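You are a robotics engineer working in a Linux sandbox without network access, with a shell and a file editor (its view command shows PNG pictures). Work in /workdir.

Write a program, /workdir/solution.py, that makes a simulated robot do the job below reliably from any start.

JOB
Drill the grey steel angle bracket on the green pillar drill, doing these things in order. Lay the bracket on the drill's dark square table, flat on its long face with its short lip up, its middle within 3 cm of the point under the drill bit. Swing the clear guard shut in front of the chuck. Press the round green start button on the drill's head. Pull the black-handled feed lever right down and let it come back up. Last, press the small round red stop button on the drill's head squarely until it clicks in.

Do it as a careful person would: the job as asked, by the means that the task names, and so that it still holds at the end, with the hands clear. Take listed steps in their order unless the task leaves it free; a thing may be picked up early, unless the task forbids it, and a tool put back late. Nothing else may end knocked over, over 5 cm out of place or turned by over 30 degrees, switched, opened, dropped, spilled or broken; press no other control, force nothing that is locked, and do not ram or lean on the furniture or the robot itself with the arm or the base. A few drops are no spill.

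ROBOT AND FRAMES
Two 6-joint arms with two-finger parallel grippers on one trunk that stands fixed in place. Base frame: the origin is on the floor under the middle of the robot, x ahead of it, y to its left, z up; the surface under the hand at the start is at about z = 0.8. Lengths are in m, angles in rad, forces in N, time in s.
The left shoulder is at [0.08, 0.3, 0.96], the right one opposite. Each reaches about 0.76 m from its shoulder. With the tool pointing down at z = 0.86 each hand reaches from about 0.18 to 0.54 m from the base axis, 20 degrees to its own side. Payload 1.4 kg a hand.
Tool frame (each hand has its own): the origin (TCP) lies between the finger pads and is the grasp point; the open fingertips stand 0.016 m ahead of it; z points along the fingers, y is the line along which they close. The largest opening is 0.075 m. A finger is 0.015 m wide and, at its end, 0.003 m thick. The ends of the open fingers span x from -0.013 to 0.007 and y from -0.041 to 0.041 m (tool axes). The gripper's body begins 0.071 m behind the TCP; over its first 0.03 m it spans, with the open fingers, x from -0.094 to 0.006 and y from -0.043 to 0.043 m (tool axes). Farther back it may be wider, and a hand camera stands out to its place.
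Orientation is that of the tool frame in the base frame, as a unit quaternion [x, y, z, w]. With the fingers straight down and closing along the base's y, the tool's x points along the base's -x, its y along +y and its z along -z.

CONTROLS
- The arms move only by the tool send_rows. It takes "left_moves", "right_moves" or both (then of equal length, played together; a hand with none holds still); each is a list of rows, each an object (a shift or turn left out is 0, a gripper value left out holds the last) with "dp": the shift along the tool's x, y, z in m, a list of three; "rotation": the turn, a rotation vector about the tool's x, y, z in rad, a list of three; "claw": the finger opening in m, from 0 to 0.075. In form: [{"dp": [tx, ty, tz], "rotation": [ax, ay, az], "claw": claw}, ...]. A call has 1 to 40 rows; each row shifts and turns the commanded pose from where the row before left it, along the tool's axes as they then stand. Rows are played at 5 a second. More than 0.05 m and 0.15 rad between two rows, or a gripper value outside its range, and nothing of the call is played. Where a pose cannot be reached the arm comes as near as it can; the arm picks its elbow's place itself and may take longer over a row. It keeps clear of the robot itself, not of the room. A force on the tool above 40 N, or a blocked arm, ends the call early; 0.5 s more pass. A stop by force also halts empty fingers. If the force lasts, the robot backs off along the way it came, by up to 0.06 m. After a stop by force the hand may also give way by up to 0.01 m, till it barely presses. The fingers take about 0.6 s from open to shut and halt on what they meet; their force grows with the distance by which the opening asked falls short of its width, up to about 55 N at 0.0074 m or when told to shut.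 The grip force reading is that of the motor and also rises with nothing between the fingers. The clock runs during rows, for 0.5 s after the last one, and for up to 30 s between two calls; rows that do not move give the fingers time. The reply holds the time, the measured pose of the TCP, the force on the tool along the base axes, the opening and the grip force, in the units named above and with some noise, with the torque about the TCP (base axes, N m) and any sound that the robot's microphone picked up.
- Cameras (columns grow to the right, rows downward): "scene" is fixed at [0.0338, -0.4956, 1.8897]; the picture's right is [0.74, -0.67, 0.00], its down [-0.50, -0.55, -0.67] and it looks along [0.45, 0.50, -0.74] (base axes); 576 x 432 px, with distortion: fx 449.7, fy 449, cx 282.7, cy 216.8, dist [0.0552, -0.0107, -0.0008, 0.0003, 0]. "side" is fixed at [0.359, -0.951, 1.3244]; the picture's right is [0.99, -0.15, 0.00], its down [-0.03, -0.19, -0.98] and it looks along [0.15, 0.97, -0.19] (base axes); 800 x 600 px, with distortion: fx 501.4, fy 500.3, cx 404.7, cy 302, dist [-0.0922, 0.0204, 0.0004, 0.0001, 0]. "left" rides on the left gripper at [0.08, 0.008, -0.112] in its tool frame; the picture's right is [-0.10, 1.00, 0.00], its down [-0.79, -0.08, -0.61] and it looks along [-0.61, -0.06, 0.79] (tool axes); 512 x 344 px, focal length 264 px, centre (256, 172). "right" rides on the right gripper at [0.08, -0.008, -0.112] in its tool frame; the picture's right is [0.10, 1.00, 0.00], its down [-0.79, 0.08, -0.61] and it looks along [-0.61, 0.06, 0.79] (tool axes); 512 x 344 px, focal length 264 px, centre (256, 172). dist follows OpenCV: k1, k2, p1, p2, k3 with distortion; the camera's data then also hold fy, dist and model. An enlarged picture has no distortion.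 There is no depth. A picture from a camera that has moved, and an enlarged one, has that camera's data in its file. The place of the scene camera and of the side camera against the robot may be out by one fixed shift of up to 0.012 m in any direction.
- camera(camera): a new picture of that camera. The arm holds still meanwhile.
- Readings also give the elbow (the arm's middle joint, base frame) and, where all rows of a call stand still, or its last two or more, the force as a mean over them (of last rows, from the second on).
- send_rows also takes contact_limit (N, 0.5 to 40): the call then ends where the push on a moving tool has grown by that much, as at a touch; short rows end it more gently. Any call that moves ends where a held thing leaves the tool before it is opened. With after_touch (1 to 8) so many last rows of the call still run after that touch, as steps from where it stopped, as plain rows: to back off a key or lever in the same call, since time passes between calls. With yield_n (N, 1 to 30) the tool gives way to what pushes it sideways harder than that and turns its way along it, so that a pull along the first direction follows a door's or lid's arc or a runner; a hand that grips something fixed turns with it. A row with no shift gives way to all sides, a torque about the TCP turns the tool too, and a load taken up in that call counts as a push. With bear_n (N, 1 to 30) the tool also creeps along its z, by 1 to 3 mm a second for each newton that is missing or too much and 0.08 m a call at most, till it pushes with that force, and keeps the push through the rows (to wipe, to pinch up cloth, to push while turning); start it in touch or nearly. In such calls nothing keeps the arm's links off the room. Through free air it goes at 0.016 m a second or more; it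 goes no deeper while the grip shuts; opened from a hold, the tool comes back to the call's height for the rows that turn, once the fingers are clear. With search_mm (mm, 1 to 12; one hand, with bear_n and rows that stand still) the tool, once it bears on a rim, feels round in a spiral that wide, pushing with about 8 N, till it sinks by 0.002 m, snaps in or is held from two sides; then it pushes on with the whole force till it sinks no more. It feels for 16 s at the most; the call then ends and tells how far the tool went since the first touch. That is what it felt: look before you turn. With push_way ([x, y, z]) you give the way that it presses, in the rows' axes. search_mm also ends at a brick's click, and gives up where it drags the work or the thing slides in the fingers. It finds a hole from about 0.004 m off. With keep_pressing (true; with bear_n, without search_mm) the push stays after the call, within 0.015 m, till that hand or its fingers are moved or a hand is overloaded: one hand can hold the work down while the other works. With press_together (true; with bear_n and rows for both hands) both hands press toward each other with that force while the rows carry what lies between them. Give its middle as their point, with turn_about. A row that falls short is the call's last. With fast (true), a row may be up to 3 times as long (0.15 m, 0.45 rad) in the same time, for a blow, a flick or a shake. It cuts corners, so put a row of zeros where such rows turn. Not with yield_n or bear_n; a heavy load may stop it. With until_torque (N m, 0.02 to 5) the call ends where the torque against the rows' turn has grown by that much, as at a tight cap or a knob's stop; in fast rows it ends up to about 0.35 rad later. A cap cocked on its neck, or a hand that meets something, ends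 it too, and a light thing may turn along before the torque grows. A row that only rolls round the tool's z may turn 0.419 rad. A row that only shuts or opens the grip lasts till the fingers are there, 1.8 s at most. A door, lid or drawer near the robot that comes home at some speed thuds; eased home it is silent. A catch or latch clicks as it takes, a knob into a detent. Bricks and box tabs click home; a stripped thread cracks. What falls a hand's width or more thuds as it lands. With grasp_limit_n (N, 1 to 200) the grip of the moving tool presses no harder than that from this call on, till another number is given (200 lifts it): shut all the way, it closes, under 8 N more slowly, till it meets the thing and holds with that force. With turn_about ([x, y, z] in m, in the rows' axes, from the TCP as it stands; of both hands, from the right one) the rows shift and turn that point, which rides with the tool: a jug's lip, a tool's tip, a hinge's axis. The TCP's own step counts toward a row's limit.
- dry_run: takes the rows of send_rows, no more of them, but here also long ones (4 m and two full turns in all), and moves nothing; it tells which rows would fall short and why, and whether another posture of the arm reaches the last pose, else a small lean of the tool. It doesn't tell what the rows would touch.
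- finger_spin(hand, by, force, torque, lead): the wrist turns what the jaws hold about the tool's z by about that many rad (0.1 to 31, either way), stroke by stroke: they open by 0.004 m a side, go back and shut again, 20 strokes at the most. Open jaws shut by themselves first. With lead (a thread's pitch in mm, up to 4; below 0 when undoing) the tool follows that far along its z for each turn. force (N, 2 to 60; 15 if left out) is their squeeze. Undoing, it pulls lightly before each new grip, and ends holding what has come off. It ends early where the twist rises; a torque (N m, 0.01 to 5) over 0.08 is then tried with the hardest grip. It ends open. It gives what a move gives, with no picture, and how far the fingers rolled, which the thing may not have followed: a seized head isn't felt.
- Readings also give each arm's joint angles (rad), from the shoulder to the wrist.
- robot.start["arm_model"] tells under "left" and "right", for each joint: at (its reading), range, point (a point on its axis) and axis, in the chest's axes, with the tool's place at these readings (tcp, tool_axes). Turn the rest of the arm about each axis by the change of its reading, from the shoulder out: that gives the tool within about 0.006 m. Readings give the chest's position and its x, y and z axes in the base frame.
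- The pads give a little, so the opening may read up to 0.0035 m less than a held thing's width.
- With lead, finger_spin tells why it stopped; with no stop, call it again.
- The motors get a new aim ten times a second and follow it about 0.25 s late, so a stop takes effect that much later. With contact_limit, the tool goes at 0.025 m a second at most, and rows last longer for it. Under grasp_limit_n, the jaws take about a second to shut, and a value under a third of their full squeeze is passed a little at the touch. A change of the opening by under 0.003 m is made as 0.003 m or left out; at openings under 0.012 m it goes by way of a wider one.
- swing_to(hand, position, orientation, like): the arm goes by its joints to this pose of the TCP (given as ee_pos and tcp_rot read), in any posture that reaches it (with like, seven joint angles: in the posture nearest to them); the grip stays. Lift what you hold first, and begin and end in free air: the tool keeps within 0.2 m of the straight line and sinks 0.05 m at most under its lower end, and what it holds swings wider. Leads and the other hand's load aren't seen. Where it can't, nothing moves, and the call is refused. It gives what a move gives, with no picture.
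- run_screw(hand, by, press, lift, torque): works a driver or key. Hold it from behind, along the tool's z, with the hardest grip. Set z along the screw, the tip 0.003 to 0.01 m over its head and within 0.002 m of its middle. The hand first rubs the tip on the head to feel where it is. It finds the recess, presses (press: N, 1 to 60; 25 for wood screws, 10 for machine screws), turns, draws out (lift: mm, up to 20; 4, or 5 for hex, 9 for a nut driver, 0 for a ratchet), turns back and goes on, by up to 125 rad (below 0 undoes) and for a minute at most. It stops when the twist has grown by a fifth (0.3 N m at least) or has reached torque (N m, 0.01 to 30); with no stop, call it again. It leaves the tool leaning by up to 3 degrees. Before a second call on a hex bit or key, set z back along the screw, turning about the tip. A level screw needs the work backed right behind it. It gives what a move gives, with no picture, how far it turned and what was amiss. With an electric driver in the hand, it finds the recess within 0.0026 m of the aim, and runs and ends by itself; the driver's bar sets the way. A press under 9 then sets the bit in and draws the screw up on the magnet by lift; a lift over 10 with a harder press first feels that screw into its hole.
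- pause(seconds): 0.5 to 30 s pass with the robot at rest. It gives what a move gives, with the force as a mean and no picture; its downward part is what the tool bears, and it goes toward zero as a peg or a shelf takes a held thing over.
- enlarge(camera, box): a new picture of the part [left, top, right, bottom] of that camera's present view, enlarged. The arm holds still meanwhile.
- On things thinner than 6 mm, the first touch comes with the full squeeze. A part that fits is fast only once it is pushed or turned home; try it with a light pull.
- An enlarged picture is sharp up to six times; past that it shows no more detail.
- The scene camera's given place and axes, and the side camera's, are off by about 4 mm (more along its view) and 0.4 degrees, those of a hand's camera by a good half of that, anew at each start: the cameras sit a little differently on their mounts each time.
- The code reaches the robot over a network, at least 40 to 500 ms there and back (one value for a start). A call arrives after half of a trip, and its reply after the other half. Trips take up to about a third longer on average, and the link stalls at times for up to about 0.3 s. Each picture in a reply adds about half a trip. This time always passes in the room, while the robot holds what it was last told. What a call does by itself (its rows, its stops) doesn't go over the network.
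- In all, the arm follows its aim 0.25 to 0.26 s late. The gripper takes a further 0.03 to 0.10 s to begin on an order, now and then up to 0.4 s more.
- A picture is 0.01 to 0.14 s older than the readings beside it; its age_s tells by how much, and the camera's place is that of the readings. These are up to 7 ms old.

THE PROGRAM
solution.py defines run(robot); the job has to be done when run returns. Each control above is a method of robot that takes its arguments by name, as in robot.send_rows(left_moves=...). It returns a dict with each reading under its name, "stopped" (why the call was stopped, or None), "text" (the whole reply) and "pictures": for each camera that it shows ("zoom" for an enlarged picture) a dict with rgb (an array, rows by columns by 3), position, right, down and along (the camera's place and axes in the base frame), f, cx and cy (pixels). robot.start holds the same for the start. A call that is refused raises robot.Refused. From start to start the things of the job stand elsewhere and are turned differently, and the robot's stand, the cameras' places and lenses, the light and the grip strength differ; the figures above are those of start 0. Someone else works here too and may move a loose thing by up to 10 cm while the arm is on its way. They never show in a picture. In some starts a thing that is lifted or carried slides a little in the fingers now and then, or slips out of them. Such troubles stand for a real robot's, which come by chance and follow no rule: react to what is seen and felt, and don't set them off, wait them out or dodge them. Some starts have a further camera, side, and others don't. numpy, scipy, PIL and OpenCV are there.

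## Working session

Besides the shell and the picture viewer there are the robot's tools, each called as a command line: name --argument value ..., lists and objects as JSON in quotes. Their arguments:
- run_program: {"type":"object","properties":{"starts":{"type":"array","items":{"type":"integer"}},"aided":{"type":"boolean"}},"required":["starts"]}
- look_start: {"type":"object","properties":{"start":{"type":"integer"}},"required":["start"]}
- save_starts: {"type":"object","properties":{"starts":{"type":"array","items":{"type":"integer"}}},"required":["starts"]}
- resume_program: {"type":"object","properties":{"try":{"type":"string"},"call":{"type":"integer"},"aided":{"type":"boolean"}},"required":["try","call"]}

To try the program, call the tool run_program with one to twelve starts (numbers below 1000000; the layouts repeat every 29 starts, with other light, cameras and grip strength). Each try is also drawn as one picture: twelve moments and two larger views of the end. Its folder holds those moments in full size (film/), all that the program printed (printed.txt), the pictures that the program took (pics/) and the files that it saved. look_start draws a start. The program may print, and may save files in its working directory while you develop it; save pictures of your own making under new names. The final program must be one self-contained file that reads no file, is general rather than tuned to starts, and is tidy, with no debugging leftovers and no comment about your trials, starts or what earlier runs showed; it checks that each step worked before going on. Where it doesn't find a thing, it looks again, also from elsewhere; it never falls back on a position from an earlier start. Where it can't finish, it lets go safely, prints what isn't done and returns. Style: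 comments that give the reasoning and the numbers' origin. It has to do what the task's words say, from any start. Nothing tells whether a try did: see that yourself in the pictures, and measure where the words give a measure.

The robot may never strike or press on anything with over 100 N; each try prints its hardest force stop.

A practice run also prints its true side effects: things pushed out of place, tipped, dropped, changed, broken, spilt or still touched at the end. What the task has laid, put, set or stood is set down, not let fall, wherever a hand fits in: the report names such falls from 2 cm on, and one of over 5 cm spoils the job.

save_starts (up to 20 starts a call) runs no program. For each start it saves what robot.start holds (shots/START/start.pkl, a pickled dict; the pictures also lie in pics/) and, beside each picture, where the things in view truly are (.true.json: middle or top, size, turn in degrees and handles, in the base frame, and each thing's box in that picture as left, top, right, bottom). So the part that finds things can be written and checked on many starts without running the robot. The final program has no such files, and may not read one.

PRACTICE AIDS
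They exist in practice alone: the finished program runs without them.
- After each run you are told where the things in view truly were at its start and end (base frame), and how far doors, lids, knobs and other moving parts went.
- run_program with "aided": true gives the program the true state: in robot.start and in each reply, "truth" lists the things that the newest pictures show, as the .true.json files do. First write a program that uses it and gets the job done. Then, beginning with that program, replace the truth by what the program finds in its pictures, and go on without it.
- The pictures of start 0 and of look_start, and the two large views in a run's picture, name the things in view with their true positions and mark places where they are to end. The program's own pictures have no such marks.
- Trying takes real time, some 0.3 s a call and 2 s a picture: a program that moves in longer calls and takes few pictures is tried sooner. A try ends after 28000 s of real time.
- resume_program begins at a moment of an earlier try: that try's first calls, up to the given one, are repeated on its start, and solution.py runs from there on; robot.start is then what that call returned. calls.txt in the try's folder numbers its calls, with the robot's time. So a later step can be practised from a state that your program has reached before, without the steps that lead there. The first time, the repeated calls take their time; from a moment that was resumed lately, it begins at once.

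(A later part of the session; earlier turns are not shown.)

```bash
cd /workdir && cat parts/0_doc.txt parts/a_*.py parts/b_*.py
```

```text
"""Drill the angle bracket on the pillar drill.

The program carries a model of the drill and of the bracket and fits their edges in its pictures.
That tells where the things stand, and also where the hands truly are. It then lays the bracket
under the bit, shuts the guard, starts the drill, pulls the feed lever and stops the drill,
and checks each step by sight, sound or feel before it goes on.
"""
import copy
import itertools

import cv2
import numpy as np
from scipy.spatial.transform import Rotation

HANDS = ("right", "left")
X, Y, Z = np.eye(3)


class Trouble(Exception):
    """A step could not be done."""


# ---------------------------------------------------------------- geometry

def turn(vector):
    return cv2.Rodrigues(np.array(vector, float))[0]


def about(axis, degrees):
    return turn(axis * np.radians(degrees))


def frame(place=(0, 0, 0), axes=np.eye(3)):
    pose = np.eye(4)
    pose[:3, :3], pose[:3, 3] = axes, place
    return pose


def nudge(twist):
    """The pose made of a rotation vector and a shift."""
    return frame(twist[3:], turn(twist[:3]))


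def twist_of(pose):
    return np.r_[Rotation.from_matrix(pose[:3, :3]).as_rotvec(), pose[:3, 3]]


def inverse(pose):
    return frame(-pose[:3, 3] @ pose[:3, :3], pose[:3, :3].T)


def apply(pose, points):
    return np.asarray(points, float) @ pose[:3, :3].T + pose[:3, 3]


def shifted(pose, by):
    return frame(by) @ pose


def backed(pose, by):
    """A tool pose drawn back along its fingers."""
    return pose @ frame(-by * Z)


def blend(a, b, share):
    """The pose that share of the straight way from a to b."""
    return a @ nudge(share * twist_of(inverse(a) @ b))


def flat(x, y, z, yaw):
    return frame((x, y, z), about(Z, yaw))


def yaw_of(pose):
    return np.degrees(np.arctan2(pose[1, 0], pose[0, 0]))


def aim(yaw, pitch, roll=0):
    """Tool axes; pitch 0 points the fingers down, pitch 90 ahead."""
    return about(Z, yaw) @ about(Y, 180 - pitch) @ about(Z, roll)


def length(vectors):
    return np.linalg.norm(vectors, axis=-1)


# ---------------------------------------------------------------- shapes

class Shape:
    """Rounded boxes, rods and drawn lines, and the edges that they show to a camera."""

    def __init__(self, boxes=(), rods=(), lines=(), signs=(), solids=()):
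        self.boxes = [(np.array(low), np.array(high), r) for low, high, r in boxes]
        self.rods = [(np.array(a), np.array(b), r) for a, b, r in rods]
        self.lines = [pair for line in lines for pair in zip(line, line[1:])]
        self.signs = [pair for sign in signs for pair in zip(sign, sign[1:] + sign[:1])]
        # Solids hide what lies behind them. They are shrunk, so as not to hide their own edges.
        shrunk = [(low + .3 * r + .001, high - .3 * r - .001) for low, high, r in self.boxes]
        shrunk += [(np.add(low, .0005), np.subtract(high, .0005)) for low, high in solids]
        self.solids = np.reshape(shrunk, (-1, 2, 3))

    def segments(self, eye):
        found = list(self.lines)
        # Signs are on faces that look along -x; at under 7 degrees they are only a streak.
        found += [(a, b) for a, b in self.signs if a[0] - eye[0] > .12 * length(eye - a)]
        for low, high, r in self.boxes:
            for k, si, sj in itertools.product(range(3), (-1, 1), (-1, 1)):
                i, j = (k + 1) % 3, (k + 2) % 3
                a, b = low + r, high - r
                a[i] = b[i] = high[i] - r if si > 0 else low[i] + r
                a[j] = b[j] = high[j] - r if sj > 0 else low[j] + r
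                faces_seen = int(si * (eye[i] - a[i]) > r) + int(sj * (eye[j] - a[j]) > r)
                # A rounded edge shows only where it is the outline.
                if faces_seen == 1 or (faces_seen == 2 and r == 0):
                    out = np.zeros(3)
                    out[i], out[j] = a[j] - eye[j], eye[i] - a[i]
                    out *= r * np.sign(out[i] * si + out[j] * sj) / length(out)
                    found.append((a + out, b + out))
        for a, b, r in self.rods:
            out = np.cross(b - a, eye - a)
            out *= r / length(out)
            found += [(a + out, b + out), (a - out, b - out)]
        return np.array(found)

    def hides(self, points, eye):
        rays = eye - points + 1e-9
        steps = (self.solids[:, :, None] - points) / rays
        enter, leave = steps.min(1).max(2), steps.max(1).min(2)
        return ((enter < leave) & (leave > 0) & (enter < 1)).any(0)

    def on_outline(self, points, directions, eye):
        """Whether the sight passes the shape by, 2 mm to one side of each edge point."""
        aside = np.cross(directions, points - eye)
        aside *= .002 / length(aside)[:, None]
        return ~(self.hides(2 * (points + aside) - eye, eye) & self.hides(2 * (points - aside) - eye, eye))

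    def edges(self, eye, spacing):
        """Points on the visible edges, about that angle apart, and the edges' directions."""
        ends = self.segments(eye)
        along = ends[:, 1] - ends[:, 0]
        sight = ends.mean(1) - eye
        counts = np.clip(length(np.cross(along, sight)) / length(sight) ** 2 / spacing, 1, 25).astype(int)
        which = np.repeat(np.arange(len(ends)), counts)
        share = (np.arange(len(which)) - (np.cumsum(counts) - counts)[which] + .5) / counts[which]
        points = ends[which, 0] + share[:, None] * along[which]
        seen = ~self.hides(points, eye)
        return points[seen], along[which][seen]


def plate(x, y0, y1, z0, z1):
    return [(x, y0, z0), (x, y1, z0), (x, y1, z1), (x, y0, z1)]


def disc(x, y, z, r):
    return [(x, y + r * np.cos(t), z + r * np.sin(t)) for t in np.arange(12) * np.pi / 6]


# The drill's frame has its origin on the table under the bit, x toward the column and z up.
# Its dimensions are those of this type of drill, measured by fitting its edges in pictures.
BENCH_Z = -.12
BENCH_FRONT = -.25
TABLE = ((-.100, -.100, -.0175), (.128, .100, 0), 0)
FENCE = ((.030, -.0585, 0), (.0444, .0585, .0105), 0)
FOOT = ((-.141, -.121, BENCH_Z), (.240, .121, -.077), .0126)
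HEAD = ((-.065, -.060, .241), (.209, .060, .400), .0136)
COVER = ((-.079, -.075, .381), (.330, .075, .4405), .020)
BUTTONS = [np.array([-.079, y, .330]) for y in (.028, -.028)]
LAMP = np.array([-.072, 0, .270])
LEVER_HUB = np.array([.020, -.072, .300])
LEVER_REST = 47.2       # degrees above level
LEVER_STOP = 100        # degrees from rest to its own stop
LEVER_ON_WORK = 80      # the bit hangs 64 mm over the flange and comes down 0.8 mm a degree
GUARD_PIVOT = np.array([.025, .056, 0])


def on_lever(radius, pulled=0):
    """A point of the lever's axis; the lever leans outward by 0.15 of its length."""
    angle = np.radians(LEVER_REST - pulled)
    return LEVER_HUB + radius * np.array([-np.cos(angle), -.15, np.sin(angle)])


def on_guard(out, along, z, opened):
    """A point that swings with the guard. The front pane is 0.07 out and reaches 0.106 along."""
    return GUARD_PIVOT + about(Z, -opened) @ (-out, -along, z)


DRILL = Shape(
    boxes=[TABLE, FENCE, FOOT, HEAD, COVER],
    rods=[((.170, 0, .03), (.170, 0, .24), .028),         # column
          ((0, 0, .19), (0, 0, .24), .020),               # quill
          ((0, 0, .15), (0, 0, .178), .0195),             # chuck
          (on_lever(.11), on_lever(.185), .0135),         # lever's handle
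          (on_lever(.03), on_lever(.10), .006)],          # lever's rod
    signs=[plate(-.0817, -.05, .05, .3954, .4261),        # warning label
           plate(-.0656, .0046, .0514, .3002, .3125),     # words under the buttons
           plate(-.0656, -.0514, -.0046, .3002, .3125)] + [disc(*b, .0103) for b in BUTTONS],
    solids=[((.150, -.020, 0), (.190, .020, .24)), ((-.014, -.014, .125), (.014, .014, .24))])

# The bracket's frame has its origin under its middle; the lip is at its +y end.
# It is 0.09 x 0.05 x 0.03 and bent from 8 mm steel, which makes about 0.35 kg.
BRACKET = Shape(boxes=[((-.025, -.045, 0), (.025, .045, .008), 0),
                       ((-.025, .037, .003), (.025, .045, .03), .0025)])
BRACKET_CORNERS = np.array([(x, y, z) for x in (-.025, .025) for y, z in (
    (-.045, 0), (0, 0), (.045, 0), (.045, .03), (.037, .03), (.037, .008), (-.045, .008))])
BRACKET_WEIGHT = 3.4
BRACKET_BALANCE = np.array([0, .008, .007])
LIP_Y = .041
# Where a fingertip may push it: a spot at the foot of a face, and the direction into that face.
PUSH_SPOTS = [(np.array([side * .025, y, 0]), -side * X) for side in (1, -1) for y in (-.036, -.02, -.005, .008, .021)]
PUSH_SPOTS += [(np.array([0, -.045, 0]), Y)]
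# A push that passes the balance point at this distance turns the bracket as much as it shifts it.
FRICTION_RADIUS = .038
FLANGE_SPOTS = [(x, y, .008) for x in (-.016, -.009, .009, .016) for y in (-.035, -.015, .005, .02)]
GROUND_SPOTS = [(x, y, 0) for x in (-.04, .04) for y in (-.03, 0, .03)] + [(0, -.06, 0), (0, .06, 0)]

# A finger's outline as (tool x, distance from its inner face, tool z), measured in the hand's camera.
FINGER = [(.0092, .0204, -.051), (.0068, .0076, -.0136), (.0068, .0017, .0172),
          (.0026, 0, .0154), (-.0081, 0, .0126), (-.040, 0, -.035)]


def fingers(opening):
    return Shape(lines=[[(x, side * (opening / 2 + out), z) for x, out, z in FINGER] for side in (-1, 1)])


def gripper_bodies(opening):
    """Corners of convex bodies that cover the gripper in its own camera's picture."""
    tip = FINGER[1:5] + [(-.026, 0, -.0136)]
    root = [FINGER[1], tip[-1], (.009, .024, -.051), (.009, .026, -.072), (-.06, 0, -.06)]
    bodies = [[(x, side * (opening / 2 + out), z) for x, out, z in part] for side in (-1, 1) for part in (tip, root)]
    return bodies + [list(itertools.product((-.05, .009), (-opening / 2 - .03, opening / 2 + .03), (-.09, -.058)))]
```

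```bash
cd /workdir && cat parts/c_*.py parts/d_*.py parts/e_*.py
```

```text
# ---------------------------------------------------------------- pictures

def camera_pose(picture):
    axes = np.column_stack([picture[key] for key in ("right", "down", "along")])
    return frame(picture["position"], Rotation.from_matrix(axes).as_matrix())


def contrast(step):
    """Size of a step in log colour. A change of hue counts threefold, as shadows make none."""
    return np.sqrt(step.mean(-1) ** 2 + 9 * step.var(-1))


def is_grey(colours):
    """Bench and drill are green by 0.4 and more in log colour; a camera's cast stays under 0.25."""
    red, green, blue = colours.T
    return (np.abs(green - red) < .25) & (np.abs(blue - red) < .4)


class View:
    """One picture. Its methods take points in the camera's own axes."""

    def __init__(self, camera, picture):
        self.camera, self.pose = camera, camera_pose(picture)
        self.focal = picture["f"]
        self.centre = np.array([picture["cx"], picture["cy"]]) - .5
        self.rgb = np.asarray(picture["rgb"])
        if picture.get("dist") is not None:
            wanted = np.array([[self.focal, 0, picture["cx"]], [0, self.focal, picture["cy"]], [0, 0, 1]])
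            lens = wanted.copy()
            lens[1, 1] = picture["fy"]
            self.rgb = cv2.undistort(self.rgb, lens, np.array(picture["dist"]), None, wanted)
        # In logarithms brightness and colour cast drop out of every difference;
        # the 15 keeps the grain of dark parts from growing.
        self.log = cv2.GaussianBlur(np.log(self.rgb.astype(np.float32) + 15), (0, 0), .8)
        self.free = np.zeros(self.rgb.shape[:2], np.uint8)
        self.free[6:-6, 6:-6] = 1
        self.maps = {}

    def pixels(self, points):
        return self.focal * points[..., :2] / np.maximum(points[..., 2:], .01) + self.centre

    def cells(self, points):
        """Row and column of each point; those outside fall on the border, which is not free."""
        spots = np.clip(np.round(self.pixels(points)), 0, np.subtract(self.free.shape[::-1], 1)).astype(int)
        return spots[..., 1], spots[..., 0]

    def shows(self, points):
        return self.free[self.cells(points)] > 0

    def colours(self, points):
        return self.log[self.cells(points)]

    def block(self, points):
        """Leave out the part of the picture that a convex body with these corners covers."""
        hull = cv2.convexHull(np.round(self.pixels(points)).astype(np.int32))
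        cv2.fillConvexPoly(self.free, hull, 0)
        cv2.polylines(self.free, [hull], True, 0, 7)

    def normals(self, points, directions):
        along = self.pixels(points + 1e-3 * directions) - self.pixels(points)
        return along[:, ::-1] * (1, -1) / (length(along)[:, None] + 1e-12)

    def edge_maps(self, reach):
        """For eight directions, how clear an edge (0 to 1) lies within reach pixels of each place."""
        if not self.maps:
            across, down = cv2.Sobel(self.log, -1, 1, 0) / 8, cv2.Sobel(self.log, -1, 0, 1) / 8
            maps = np.array([contrast(across * np.cos(a) + down * np.sin(a)) for a in np.arange(8) * np.pi / 8])
            top = maps.max(0) + 1e-6
            self.maps[0] = (np.minimum(top / .1, 1) * (maps / top) ** 4 * self.free).astype(np.float32)
        if reach not in self.maps:
            self.maps[reach] = np.array([cv2.dilate(m, np.ones((2 * reach + 1,) * 2)) for m in self.maps[0]])
        return self.maps[reach]

    def scores(self, points, directions, tries, reach):
        """Mean edge clearness under each of several slightly different placings of the points."""
        normals = self.normals(points, directions)
        bins = np.round(np.arctan2(normals[:, 1], normals[:, 0]) * 8 / np.pi).astype(int) % 8
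        return self.edge_maps(reach)[(bins, *self.cells(tries))].mean(1)

    def match(self, points, directions, reach):
        """Look across each edge point, up to reach pixels; give the edge found and its weight."""
        spots, normals = self.pixels(points), self.normals(points, directions)
        offsets = np.arange(-reach - 1, reach + 1.01, .5)
        line = spots[:, None] + offsets[:, None] * normals[:, None]
        profile = 0
        for aside in (-1, 0, 1):
            grid = (line + aside * (normals[:, ::-1] * (1, -1))[:, None]).astype(np.float32)
            profile = profile + cv2.remap(self.log, grid, None, cv2.INTER_LINEAR, None, cv2.BORDER_REPLICATE) / 3
        steps = contrast(profile[:, 2:] - profile[:, :-2])
        before, here, after, offsets = steps[:, :-2], steps[:, 1:-1], steps[:, 2:], offsets[2:-2]
        # Of several clear edges (0.15 and over) the nearest is the likeliest; 0.015 is mere grain.
        merit = np.minimum(here, .15) * np.exp(-.5 * (offsets / (.6 * reach)) ** 2) * (here >= before) * (here >= after)
        best = np.arange(len(points)), merit.argmax(1)
        bend = np.minimum(before[best] - 2 * here[best] + after[best], -1e-9)
        found = offsets[best[1]] + np.clip(.25 * (before[best] - after[best]) / bend, -.5, .5)
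        return spots + found[:, None] * normals, normals, np.minimum(here[best] / .1, 1) * (merit[best] > .015)

    def misses(self, points, targets, normals):
        """Pixels from each point to its edge, and how they change with a twist of the points."""
        slope = np.column_stack([normals, -(normals * points[:, :2]).sum(1) / points[:, 2]])
        slope *= self.focal / points[:, 2:]
        return ((targets - self.pixels(points)) * normals).sum(1), np.hstack([np.cross(points, slope), slope])


# ---------------------------------------------------------------- the arms' build

# From robot.start["arm_model"]: six joints, each as its offset from the one before and its axis.
SHOULDER = {"left": np.array([.06, .3, .96]), "right": np.array([.06, -.3, .96])}
CHAIN = [((0, 0, 0), Z), ((.02, 0, 0), Y), ((0, 0, .264), Y), ((-.06, 0, .245), Y), ((0, 0, .074), -X), ((0, 0, 0), Z)]
WRIST_TO_TOOL = frame((.044, 0, .1663))
UPPER_ARM, FOREARM, ELBOW_STRAIGHT = .264, .2523, .2402
# The elbow is kept 0.25 rad short of straight, where the arm no longer follows a pose well.
LOWEST = np.array([-2, -1.2, ELBOW_STRAIGHT + .25, -1.53, -1.53, -2.05])
HIGHEST = np.array([2, 1.9, 2.9, 1.53, 1.53, 2.05])
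# N m per rad, from the sag under known loads.
STIFFNESS = np.array([80, 80, 80, 10, 10, 10.])


def links(hand, joints):
    """The frames of the six joints and of the tool."""
    poses = [frame(SHOULDER[hand])]
    for (offset, axis), angle in zip(CHAIN, joints):
        poses.append(poses[-1] @ frame(offset, turn(axis * angle)))
    return poses[1:] + [poses[-1] @ WRIST_TO_TOOL]


def forward(hand, joints):
    return links(hand, joints)[-1]


def joints_for(hand, pose):
    """The joints that give a pose; out of reach, the elbow comes out straight."""
    wrist = (pose @ inverse(WRIST_TO_TOOL))[:3, 3] - SHOULDER[hand]
    heading = np.arctan2(wrist[1], wrist[0])
    axes = turn(-Z * heading) @ pose[:3, :3]
    tilt = (np.arctan2(axes[0, 2], axes[2, 2]) + np.pi / 2) % (2 * np.pi) - np.pi / 2
    out = np.hypot(*wrist[:2]) - .02 - .074 * np.sin(tilt)
    up = wrist[2] - .074 * np.cos(tilt)
    bend = np.arccos(np.clip((out ** 2 + up ** 2 - UPPER_ARM ** 2 - FOREARM ** 2) / (2 * UPPER_ARM * FOREARM), -1, 1))
    shoulder = np.arctan2(out, up) - np.arctan2(FOREARM * np.sin(bend), UPPER_ARM + FOREARM * np.cos(bend))
    elbow = bend + ELBOW_STRAIGHT
    return np.array([heading, shoulder, elbow, tilt - shoulder - elbow,
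                     np.arcsin(np.clip(axes[1, 2], -1, 1)), np.arctan2(axes[1, 0], axes[1, 1])])


def jacobian(hand, joints):
    """Rows: the tool's shift and turn (base axes). Columns: the joints."""
    *poses, tool = links(hand, joints)
    axes = np.array([pose[:3, :3] @ axis for pose, (_, axis) in zip(poses, CHAIN)])
    return np.hstack([np.cross(axes, tool[:3, 3] - np.array(poses)[:, :3, 3]), axes]).T


def room(joints):
    """Radians left to the nearest joint limit."""
    return min((joints - LOWEST).min(), (HIGHEST - joints).min())


def within_reach(joints):
    """Where the elbow would be too straight, shoulder and wrist go along with it, which keeps the height."""
    return np.clip(joints + max(LOWEST[2] - joints[2], 0) * np.array([0, -.49, 1, -.51, 0, 0]), LOWEST, HIGHEST)


def read_pose(reply, hand):
    return frame(reply[hand + "_ee_pos"], Rotation.from_quat(reply[hand + "_tcp_rot"]).as_matrix())


# ---------------------------------------------------------------- where things are

class Belief:
    """One Kalman filter for the drill, the bracket and the errors of cameras and arms.

    The readings are off by degrees, so the drill itself is the measuring gauge: each picture
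    that shows it tells where the camera, and with it the hand, truly is.
    All poses that this class gives are in the drill's frame.
    """

    DRILL, BRACKET = np.s_[0:4], np.s_[4:10]
    MOUNT = {"scene": np.s_[10:16], "side": np.s_[16:22], "right": np.s_[22:28], "left": np.s_[28:34]}
    OFFSETS = {"right": np.s_[34:40], "left": np.s_[40:46]}
    SHIFT = {"right": np.s_[46:49], "left": np.s_[49:52]}

    def __init__(self, start):
        self.state, self.doubt = np.zeros(52), np.zeros((52, 52))
        self.joints, self.mounts = {}, {}
        self.anchor, self.holder = np.eye(4), None
        # The search for the drill begins ahead of the robot, on a bench at the given z = 0.8.
        self.state[self.DRILL] = .65, 0, .8 - BENCH_Z, 0
        # The spreads are those that the robot's description gives for its cameras and joints. As the fingertips
        # are off by degrees but only by millimetres, a shift of the arm has to make up for its wrist's error.
        for camera in ("scene", "side"):
            self.forget(self.MOUNT[camera], [.006] * 3 + [.006, .006, .008])
        for hand in HANDS:
            self.forget(self.MOUNT[hand], [.004] * 3 + [.0018, .0018, .003])
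            self.forget(self.OFFSETS[hand], [.009] * 3 + [.04] * 3)
            self.forget(self.SHIFT[hand], [.011, .005, .003])
            self.joints[hand] = joints_for(hand, read_pose(start, hand))
            self.mounts[hand] = inverse(read_pose(start, hand)) @ camera_pose(start["pictures"][hand])

    def forget(self, part, spreads):
        self.doubt[part, :] = self.doubt[:, part] = 0
        self.loosen(part, spreads)

    def loosen(self, part, spreads):
        self.doubt[part, part] += np.diag(np.square(spreads))

    def note(self, hand, pose):
        """Take in a pose reading. The errors wander by about 0.3 degrees and 2 mm per rad of motion."""
        joints = joints_for(hand, pose)
        travel = np.sqrt(length(joints - self.joints[hand]))
        self.loosen(self.OFFSETS[hand], travel * np.array([.002] * 3 + [.005] * 3))
        self.loosen(self.SHIFT[hand], [travel * .001] * 3)
        self.joints[hand] = joints

    def drill(self):
        """The drill's frame in the robot's."""
        return frame(self.state[:3], turn(Z * self.state[3]))

    def base(self, hand):
        return inverse(self.drill()) @ frame(self.state[self.SHIFT[hand]])

    def links(self, hand, joints):
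        return self.base(hand) @ np.array(links(hand, joints + self.state[self.OFFSETS[hand]]))

    def tool(self, hand):
        return self.links(hand, self.joints[hand])[-1]

    def joints_for(self, hand, pose):
        """What the joints read when the tool truly has this pose."""
        return joints_for(hand, inverse(self.base(hand)) @ pose) - self.state[self.OFFSETS[hand]]

    def eye(self, view):
        if view.camera in HANDS:
            given = self.tool(view.camera) @ self.mounts[view.camera]
        else:
            given = inverse(self.drill()) @ view.pose
        return given @ nudge(self.state[self.MOUNT[view.camera]])

    def bracket(self):
        carrier = self.tool(self.holder) if self.holder else np.eye(4)
        return carrier @ self.anchor @ nudge(self.state[self.BRACKET])

    def put_drill(self, pose):
        moved = self.drill() @ pose
        self.state[self.DRILL] = *moved[:3, 3], np.radians(yaw_of(moved))
        self.forget(self.DRILL, [.02, .02, .006, .06])

    def put_bracket(self, pose, spread):
        """The bracket lies flat about there; it may be turned by 0.1 rad for each cm of spread."""
        self.holder, self.anchor = None, pose
        self.state[self.BRACKET] = 0
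        self.forget(self.BRACKET, [.004, .004, 10 * spread, spread, spread, .0015])

    def take_bracket(self, hand):
        self.anchor = inverse(self.tool(hand)) @ self.bracket()
        self.holder = hand
        self.state[self.BRACKET] = 0
        self.forget(self.BRACKET, [.04] * 3 + [.004] * 3)

    def scan(self, view, shape, places, half, step):
        """Slide the shape over a level grid round each place; give the best poses, best first."""
        to_camera = inverse(self.eye(view))
        ticks = np.arange(-half, half + 1e-6, step)
        grid = np.array(list(itertools.product(ticks, ticks, [0])))
        found = []
        for place in places:
            pose = to_camera @ place
            points, directions = shape.edges(inverse(pose)[:3, 3], 8 / view.focal)
            points, directions = apply(pose, points), directions @ pose[:3, :3].T
            reach = int(np.clip(.6 * step * view.focal / length(pose[:3, 3]), 1, 4))
            scores = view.scores(points, directions, points + (grid @ to_camera[:3, :3].T)[:, None], reach)
            found.append((scores.max(), shifted(place, grid[scores.argmax()])))
        return [pose for _, pose in sorted(found, key=lambda item: -item[0])]

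    def fit(self, view, shape, where, loose=False):
        """Update by the edges of a shape that stands at where(self); give the share of them found."""
        def seen():
            return inverse(self.eye(view)) @ where(self)

        def edges(pose):
            eye = inverse(pose)[:3, 3]
            points, directions = shape.edges(eye, 5 / view.focal)
            keep = view.shows(apply(pose, points))
            if shape is BRACKET:
                keep &= ~DRILL.hides(apply(where(self), points) + .001 * Z, apply(where(self), eye))
            return points[keep], directions[keep] @ pose[:3, :3].T

        first, before = seen(), self.state
        slopes = []
        for step in np.eye(len(before)) * 1e-5:
            self.state = before + step
            slopes.append(twist_of(seen() @ inverse(first)) / 1e-5)
        self.state, slopes = before, np.transpose(slopes)
        spread = slopes @ self.doubt @ slopes.T
        points, directions = edges(first)
        if len(points) < 25:
            return 0
        twist = likeliest_twist(view, apply(first, points), directions, spread)
        if loose:
            # Where a loose thing was expected is only a start for the search; it says nothing about the arm.
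            self.loosen(self.BRACKET, [0, 0, .3, .05, .05, 0])
            spread = slopes @ self.doubt @ slopes.T
        for reach in (5, 4, 3, 2, 2):
            pose = nudge(twist) @ first
            points, directions = edges(pose)
            if len(points) < 25:
                return 0
            targets, normals, clearness = view.match(apply(pose, points), directions, reach)
            for _ in range(4):
                misses, rates = view.misses(apply(nudge(twist) @ first, points), targets, normals)
                # Neighbours on an edge err together, so each point counts as if good to 2 pixels only.
                weights = clearness / (1 + (3 * misses / reach) ** 2) / 4
                left = np.linalg.inv(rates.T @ (weights[:, None] * rates) + np.linalg.inv(spread))
                twist = twist + left @ (rates.T @ (weights * misses) - np.linalg.solve(spread, twist))
        gain = self.doubt @ slopes.T @ np.linalg.inv(spread)
        for _ in range(3):
            self.state = self.state + gain @ twist_of(nudge(twist) @ first @ inverse(seen()))
        self.doubt = self.doubt - gain @ (spread - left) @ gain.T
        found = (np.abs(misses) < 1.2) & (clearness > .2)
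        if shape is BRACKET:
            # Between its own faces an edge may not show at all, so only the outline is a must.
            return found[found | shape.on_outline(points, directions @ pose[:3, :3], inverse(pose)[:3, 3])].mean()
        return found.mean()


def likeliest_twist(view, points, directions, spread):
    """Search the whole of a twist's spread in ever finer draws, since edges draw in only from near."""
    draws = np.random.default_rng(0)
    root = np.linalg.cholesky((spread + spread.T) / 2)
    few = slice(None, None, 1 + len(points) // 200)
    points, directions = points[few], directions[few]
    best = np.zeros((1, 6))
    for width, count, reach in ((1.3, 6000, 2), (.45, 2500, 1), (.15, 1500, 1)):
        tries = np.vstack([best, draws.choice(best, count) + width * draws.standard_normal((count, 6))])
        twists = tries @ root.T
        moved = points @ Rotation.from_rotvec(-twists[:, :3]).as_matrix() + twists[:, None, 3:]
        merit = view.scores(points, directions, moved, reach) - .003 * (tries ** 2).sum(1)
        best = tries[np.argsort(-merit)[:25]]
    return root @ best[0]
```

```bash
cd /workdir && cat parts/f_*.py
```

```text
# ---------------------------------------------------------------- moving the arms

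def box_round(points, by):
    return np.min(points, 0) - by, np.max(points, 0) + by


def box_distances(points, boxes):
    """From each box (rows) to each point (columns); below 0 inside."""
    outside = np.maximum(boxes[:, None, 0] - points, points - boxes[:, None, 1])
    return length(np.maximum(outside, 0)) + np.minimum(outside.max(2), 0)


CLAMPS = [((x - .013, -.143, BENCH_Z), (x + .013, .143, -.095)) for x in (-.107, .212)]
FIXTURES = [box[:2] for box in (TABLE, FENCE, FOOT, HEAD, COVER)] + CLAMPS + [
    ((BENCH_FRONT - .01, -2, -1), (.5, 2, BENCH_Z)),                    # bench
    ((.135, -.035, BENCH_Z), (.205, .035, .25)),                        # column
    ((-.020, -.020, .123), (.020, .020, .25)),                          # chuck
    ((-.010, -.010, .075), (.010, .010, .125)),                         # bit
    ((-.100, -2, BENCH_Z), (.5, -.53, .15)),                            # the neighbouring workplaces
    ((-.130, .40, BENCH_Z), (.5, 2, 0))]
BUTTON_BOXES = [box_round([*BUTTONS, LAMP], np.array([0, .011, .011]))]
LEVER_BOXES = [box_round([on_lever(r)], .014) for r in np.arange(.03, .2, .02)]


def guard_boxes(opened):
    pane = [(.07, along) for along in np.arange(0, .11, .02)] + [(.02, 0), (.045, 0)]
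    knob = [on_guard(out, .091, .18, opened) for out in (.07, .095)]
    return [box_round([on_guard(*spot, z, opened) for z in (.10, .21)], .008) for spot in pane] + [box_round(knob, .009)]


def gripper_balls(opening):
    """The gripper as balls (tool x, y, z, radius), from the robot's description and its own pictures."""
    balls = [(.087, 0, -.122, .021), (.045, 0, -.125, .01), (-.044, 0, -.115, .042), (-.044, 0, -.16, .04)]
    balls += [(x, y, z, .008) for x in (-.088, -.044, 0) for y in (-.037, 0, .037) for z in (-.066, -.092)]
    for side, z in itertools.product((-1, 1), np.arange(.015, -.07, -.016)):
        thick = np.interp(z, (-.055, -.014, .016), (.024, .008, .002))
        far = np.interp(z, (-.06, .012), (-.06, -.008))
        balls += [(x, side * (opening / 2 + out), z, .002) for x, out in ((.005, thick), (far / 2, .7 * thick), (far, 0))]
    return np.array(balls)


# The rest of the arm as balls, each on the frame of a joint: forearm, wrist, wrist motor.
ARM_BALLS = [(2, (-.06, 0, z), .045) for z in (.04, .11, .18)] + [(3, (0, 0, 0), .045), (3, (-.085, 0, .074), .034)]


class Arm:
    """Moves one hand to true poses in the drill's frame, though its joints are soft and stick."""

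    def __init__(self, job, hand):
        self.job, self.hand = job, hand
        self.command = read_pose(job.robot.start, hand)     # rows are steps from this pose
        self.command_sure = False
        self.width = job.robot.start[hand + "_gripper_width"]
        self.posture = job.robot.start[hand + "_joint angles"]
        self.trim = np.zeros(6)                             # what friction and sag take off the joints
        self.heard = ""
        self.resting = False

    @property
    def belief(self):
        return self.job.belief

    @property
    def pose(self):
        return self.belief.tool(self.hand)

    @property
    def loaded(self):
        return self.belief.holder == self.hand

    def heading(self, point):
        """The yaw in which the arm reaches out to a point."""
        way = point - apply(self.belief.base(self.hand), SHOULDER[self.hand])
        return np.degrees(np.arctan2(way[1], way[0]))

    # -- what can be reached

    def clearance(self, joints, balls, boxes):
        poses = self.belief.links(self.hand, joints)
        centres = np.vstack([apply(poses[-1], balls[:, :3])] + [apply(poses[k], at) for k, at, _ in ARM_BALLS])
        return (box_distances(centres, boxes) - np.r_[balls[:, 3], [r for *_, r in ARM_BALLS]]).min()

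    def ease(self, poses, balls, boxes, wanted=.008):
        """0 or less where a pose is out of reach or hits a box; 1 with 0.2 rad and the wanted clearance to spare."""
        least = 1
        for pose in poses:
            joints = self.belief.joints_for(self.hand, pose)
            least = min(least, room(joints) / .2)
            if least > 0:
                least = min(least, self.clearance(joints, balls, boxes) / wanted)
            if least <= 0:
                break
        return least

    def route(self, goal):
        """Joint waypoints to a pose: straight if that is clear, else drawn back, up or aside at both ends."""
        balls, boxes = gripper_balls(self.width), self.job.obstacles()
        if self.loaded:
            corners = apply(inverse(self.pose) @ self.belief.bracket(), BRACKET_CORNERS)
            balls = np.vstack([balls, np.column_stack([corners, np.full(len(corners), .004)])])
        ends = [self.belief.joints[self.hand], self.belief.joints_for(self.hand, goal)]
        near = [self.clearance(end, balls, boxes) - .003 for end in ends]

        def clear(a, b, widening):
            # Under way the hand trails by 2 cm or so; only near the ends may it come as close as they do.
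            for joints in np.linspace(a, b, 3 + int(length(b - a) / .06)):
                need = min(.025, *(gap + widening * length(joints - end) for gap, end in zip(near, ends)))
                if self.clearance(joints, balls, boxes) < need:
                    return False
            return True

        def ways_out(end, widening, asides):
            pose = self.belief.links(self.hand, end)[-1]
            vias = [within_reach(self.belief.joints_for(self.hand, shifted(pose, by)))
                    for by in itertools.product((0, -.04, -.09, -.15), asides, (0, .04, .09, .15, .22))]
            return [end] + [via for via in vias[1:] if clear(end, via, widening)]

        for widening, asides in itertools.product((.04, 0), ((0,), (0, .06, -.06))):
            if clear(*ends, widening):
                return ends[1:]
            pairs = itertools.product(*(ways_out(end, widening, asides) for end in ends))
            for a, b in sorted(pairs, key=lambda vias: length(np.diff([ends[0], *vias, ends[1]], axis=0)).sum()):
                if clear(a, b, widening):
                    return [a, b, ends[1]]
        raise Trouble("no free way for the %s hand" % self.hand)

    # -- sending

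    def take_in(self, reply):
        self.belief.note(self.hand, read_pose(reply, self.hand))
        self.width = reply[self.hand + "_gripper_width"]
        self.posture = reply[self.hand + "_joint angles"]
        self.heard += str(reply.get("heard", ""))
        if reply["stopped"]:
            # A stop leaves the command about where the hand stands.
            self.command, self.command_sure = read_pose(reply, self.hand), False
            self.trim = np.zeros(6)
            raise Trouble("the %s hand was stopped: %s" % (self.hand, reply["stopped"]))
        if "out of reach" in reply["text"]:
            # The robot then keeps the place, and takes the turn that it has got to for its command.
            self.command, self.command_sure = frame(self.command[:3, 3], read_pose(reply, self.hand)[:3, :3]), False

    def play(self, rows, **options):
        for first in range(0, len(rows), 40):
            self.take_in(self.job.robot.send_rows(**{self.hand + "_moves": rows[first:first + 40]}, **options))

    def rows_to(self, joints, step, force=(0, 0, 0), share=1):
        """Rows of step metres that lead the command to a posture, offset so as to exert a force.

        A held bracket's weight is borne by the given share.
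        """
        wrench = np.r_[force, 0., 0, 0]
        if self.loaded:
            lever = apply(self.belief.bracket(), BRACKET_BALANCE) - self.pose[:3, 3]
            wrench += share * BRACKET_WEIGHT * np.r_[Z, np.cross(lever, Z)]
        wrench = (wrench.reshape(2, 3) @ self.belief.drill()[:3, :3].T).ravel()
        goal = within_reach(joints + self.trim + wrench @ jacobian(self.hand, joints) / STIFFNESS)
        here = joints_for(self.hand, self.command)
        rates = [jacobian(self.hand, q) @ (goal - here) for q in (here, goal)]
        count = 1 + int(max(max(length(rate[:3]), .3 * length(rate[3:])) for rate in rates) / step)
        rows = []
        for between in np.linspace(here, goal, count + 1)[1:]:
            pose = forward(self.hand, between)
            twist = twist_of(inverse(self.command) @ pose)
            rows.append({"dp": twist[3:].tolist(), "rotation": twist[:3].tolist()})
            self.command, self.resting = pose, False
        return rows

    def grip(self, opening, limit=200):
        # Under a limit the fingers shut slowly.
        self.play([{"claw": opening}] + [{}] * (1 if limit == 200 else 8), grasp_limit_n=limit)

    def move(self, pose, step=.008, **load):
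        self.play(self.rows_to(self.belief.joints_for(self.hand, pose), step, **load) + [{}])

    def tug(self, pose, force, squeeze):
        """Pull what is gripped toward a pose.

        A call that ends with the hand some 9 cm behind its command counts as blocked, and that is only
        about 10 N on these soft joints. So whatever is over 5 N is let off again within the call.
        """
        joints = self.belief.joints_for(self.hand, pose)
        rows = self.rows_to(joints, .03, force)
        if length(force) > 5:
            rows += [{}] * 2 + self.rows_to(joints, .03, 5 * force / length(force)) + [{}]
        self.play(rows, grasp_limit_n=squeeze)

    def travel(self, goal):
        """A long move through free air."""
        self.trim = np.zeros(6)
        step = .02 if self.loaded else .028
        self.play([row for joints in self.route(goal) for row in self.rows_to(joints, step)] + [{}])
        self.confirm_command()

    def correct(self, pose):
        """Add what the joints fell short to the trim; over 0.08 rad it would be a contact, not friction."""
        short = within_reach(self.belief.joints_for(self.hand, pose)) - self.belief.joints[self.hand]
        self.trim = np.clip(self.trim + .85 * short, -.08, .08)

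    def miss(self, pose):
        return length((self.pose - pose)[:3, 3])

    def creep(self, goal, within=.002):
        """Go straight to a pose in legs of 15 mm, correcting after each, and settle there."""
        start = self.pose
        gap = twist_of(inverse(start) @ goal)
        legs = 1 + int(max(length(gap[3:]), .15 * length(gap[:3])) / .015)
        for leg in range(1, legs + 4):
            pose = blend(start, goal, min(leg / legs, 1))
            self.move(pose)
            if leg >= legs and self.miss(goal) < within:
                return
            self.correct(pose)
        if self.miss(goal) > within + .008:
            raise Trouble("something is in the way of the %s hand" % self.hand)

    def rest(self):
        """Park high and to the side, clear of the drill and of the other arm's work."""
        if not self.resting:
            place = SHOULDER[self.hand] * (1, 1.4, 1) + (.27, 0, .14)
            self.travel(inverse(self.belief.drill()) @ frame(place, aim(0, 60)))
            self.resting = True

    def confirm_command(self):
        """Rows only tell steps. After a stop, a swing to the pose already held makes the command known again."""
        if not self.command_sure:
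            quaternion = Rotation.from_matrix(self.command[:3, :3]).as_quat()
            self.take_in(self.job.robot.swing_to(hand=self.hand, position=self.command[:3, 3].tolist(),
                                                 orientation=quaternion.tolist(), like=list(self.posture)))
            self.command_sure = True
```

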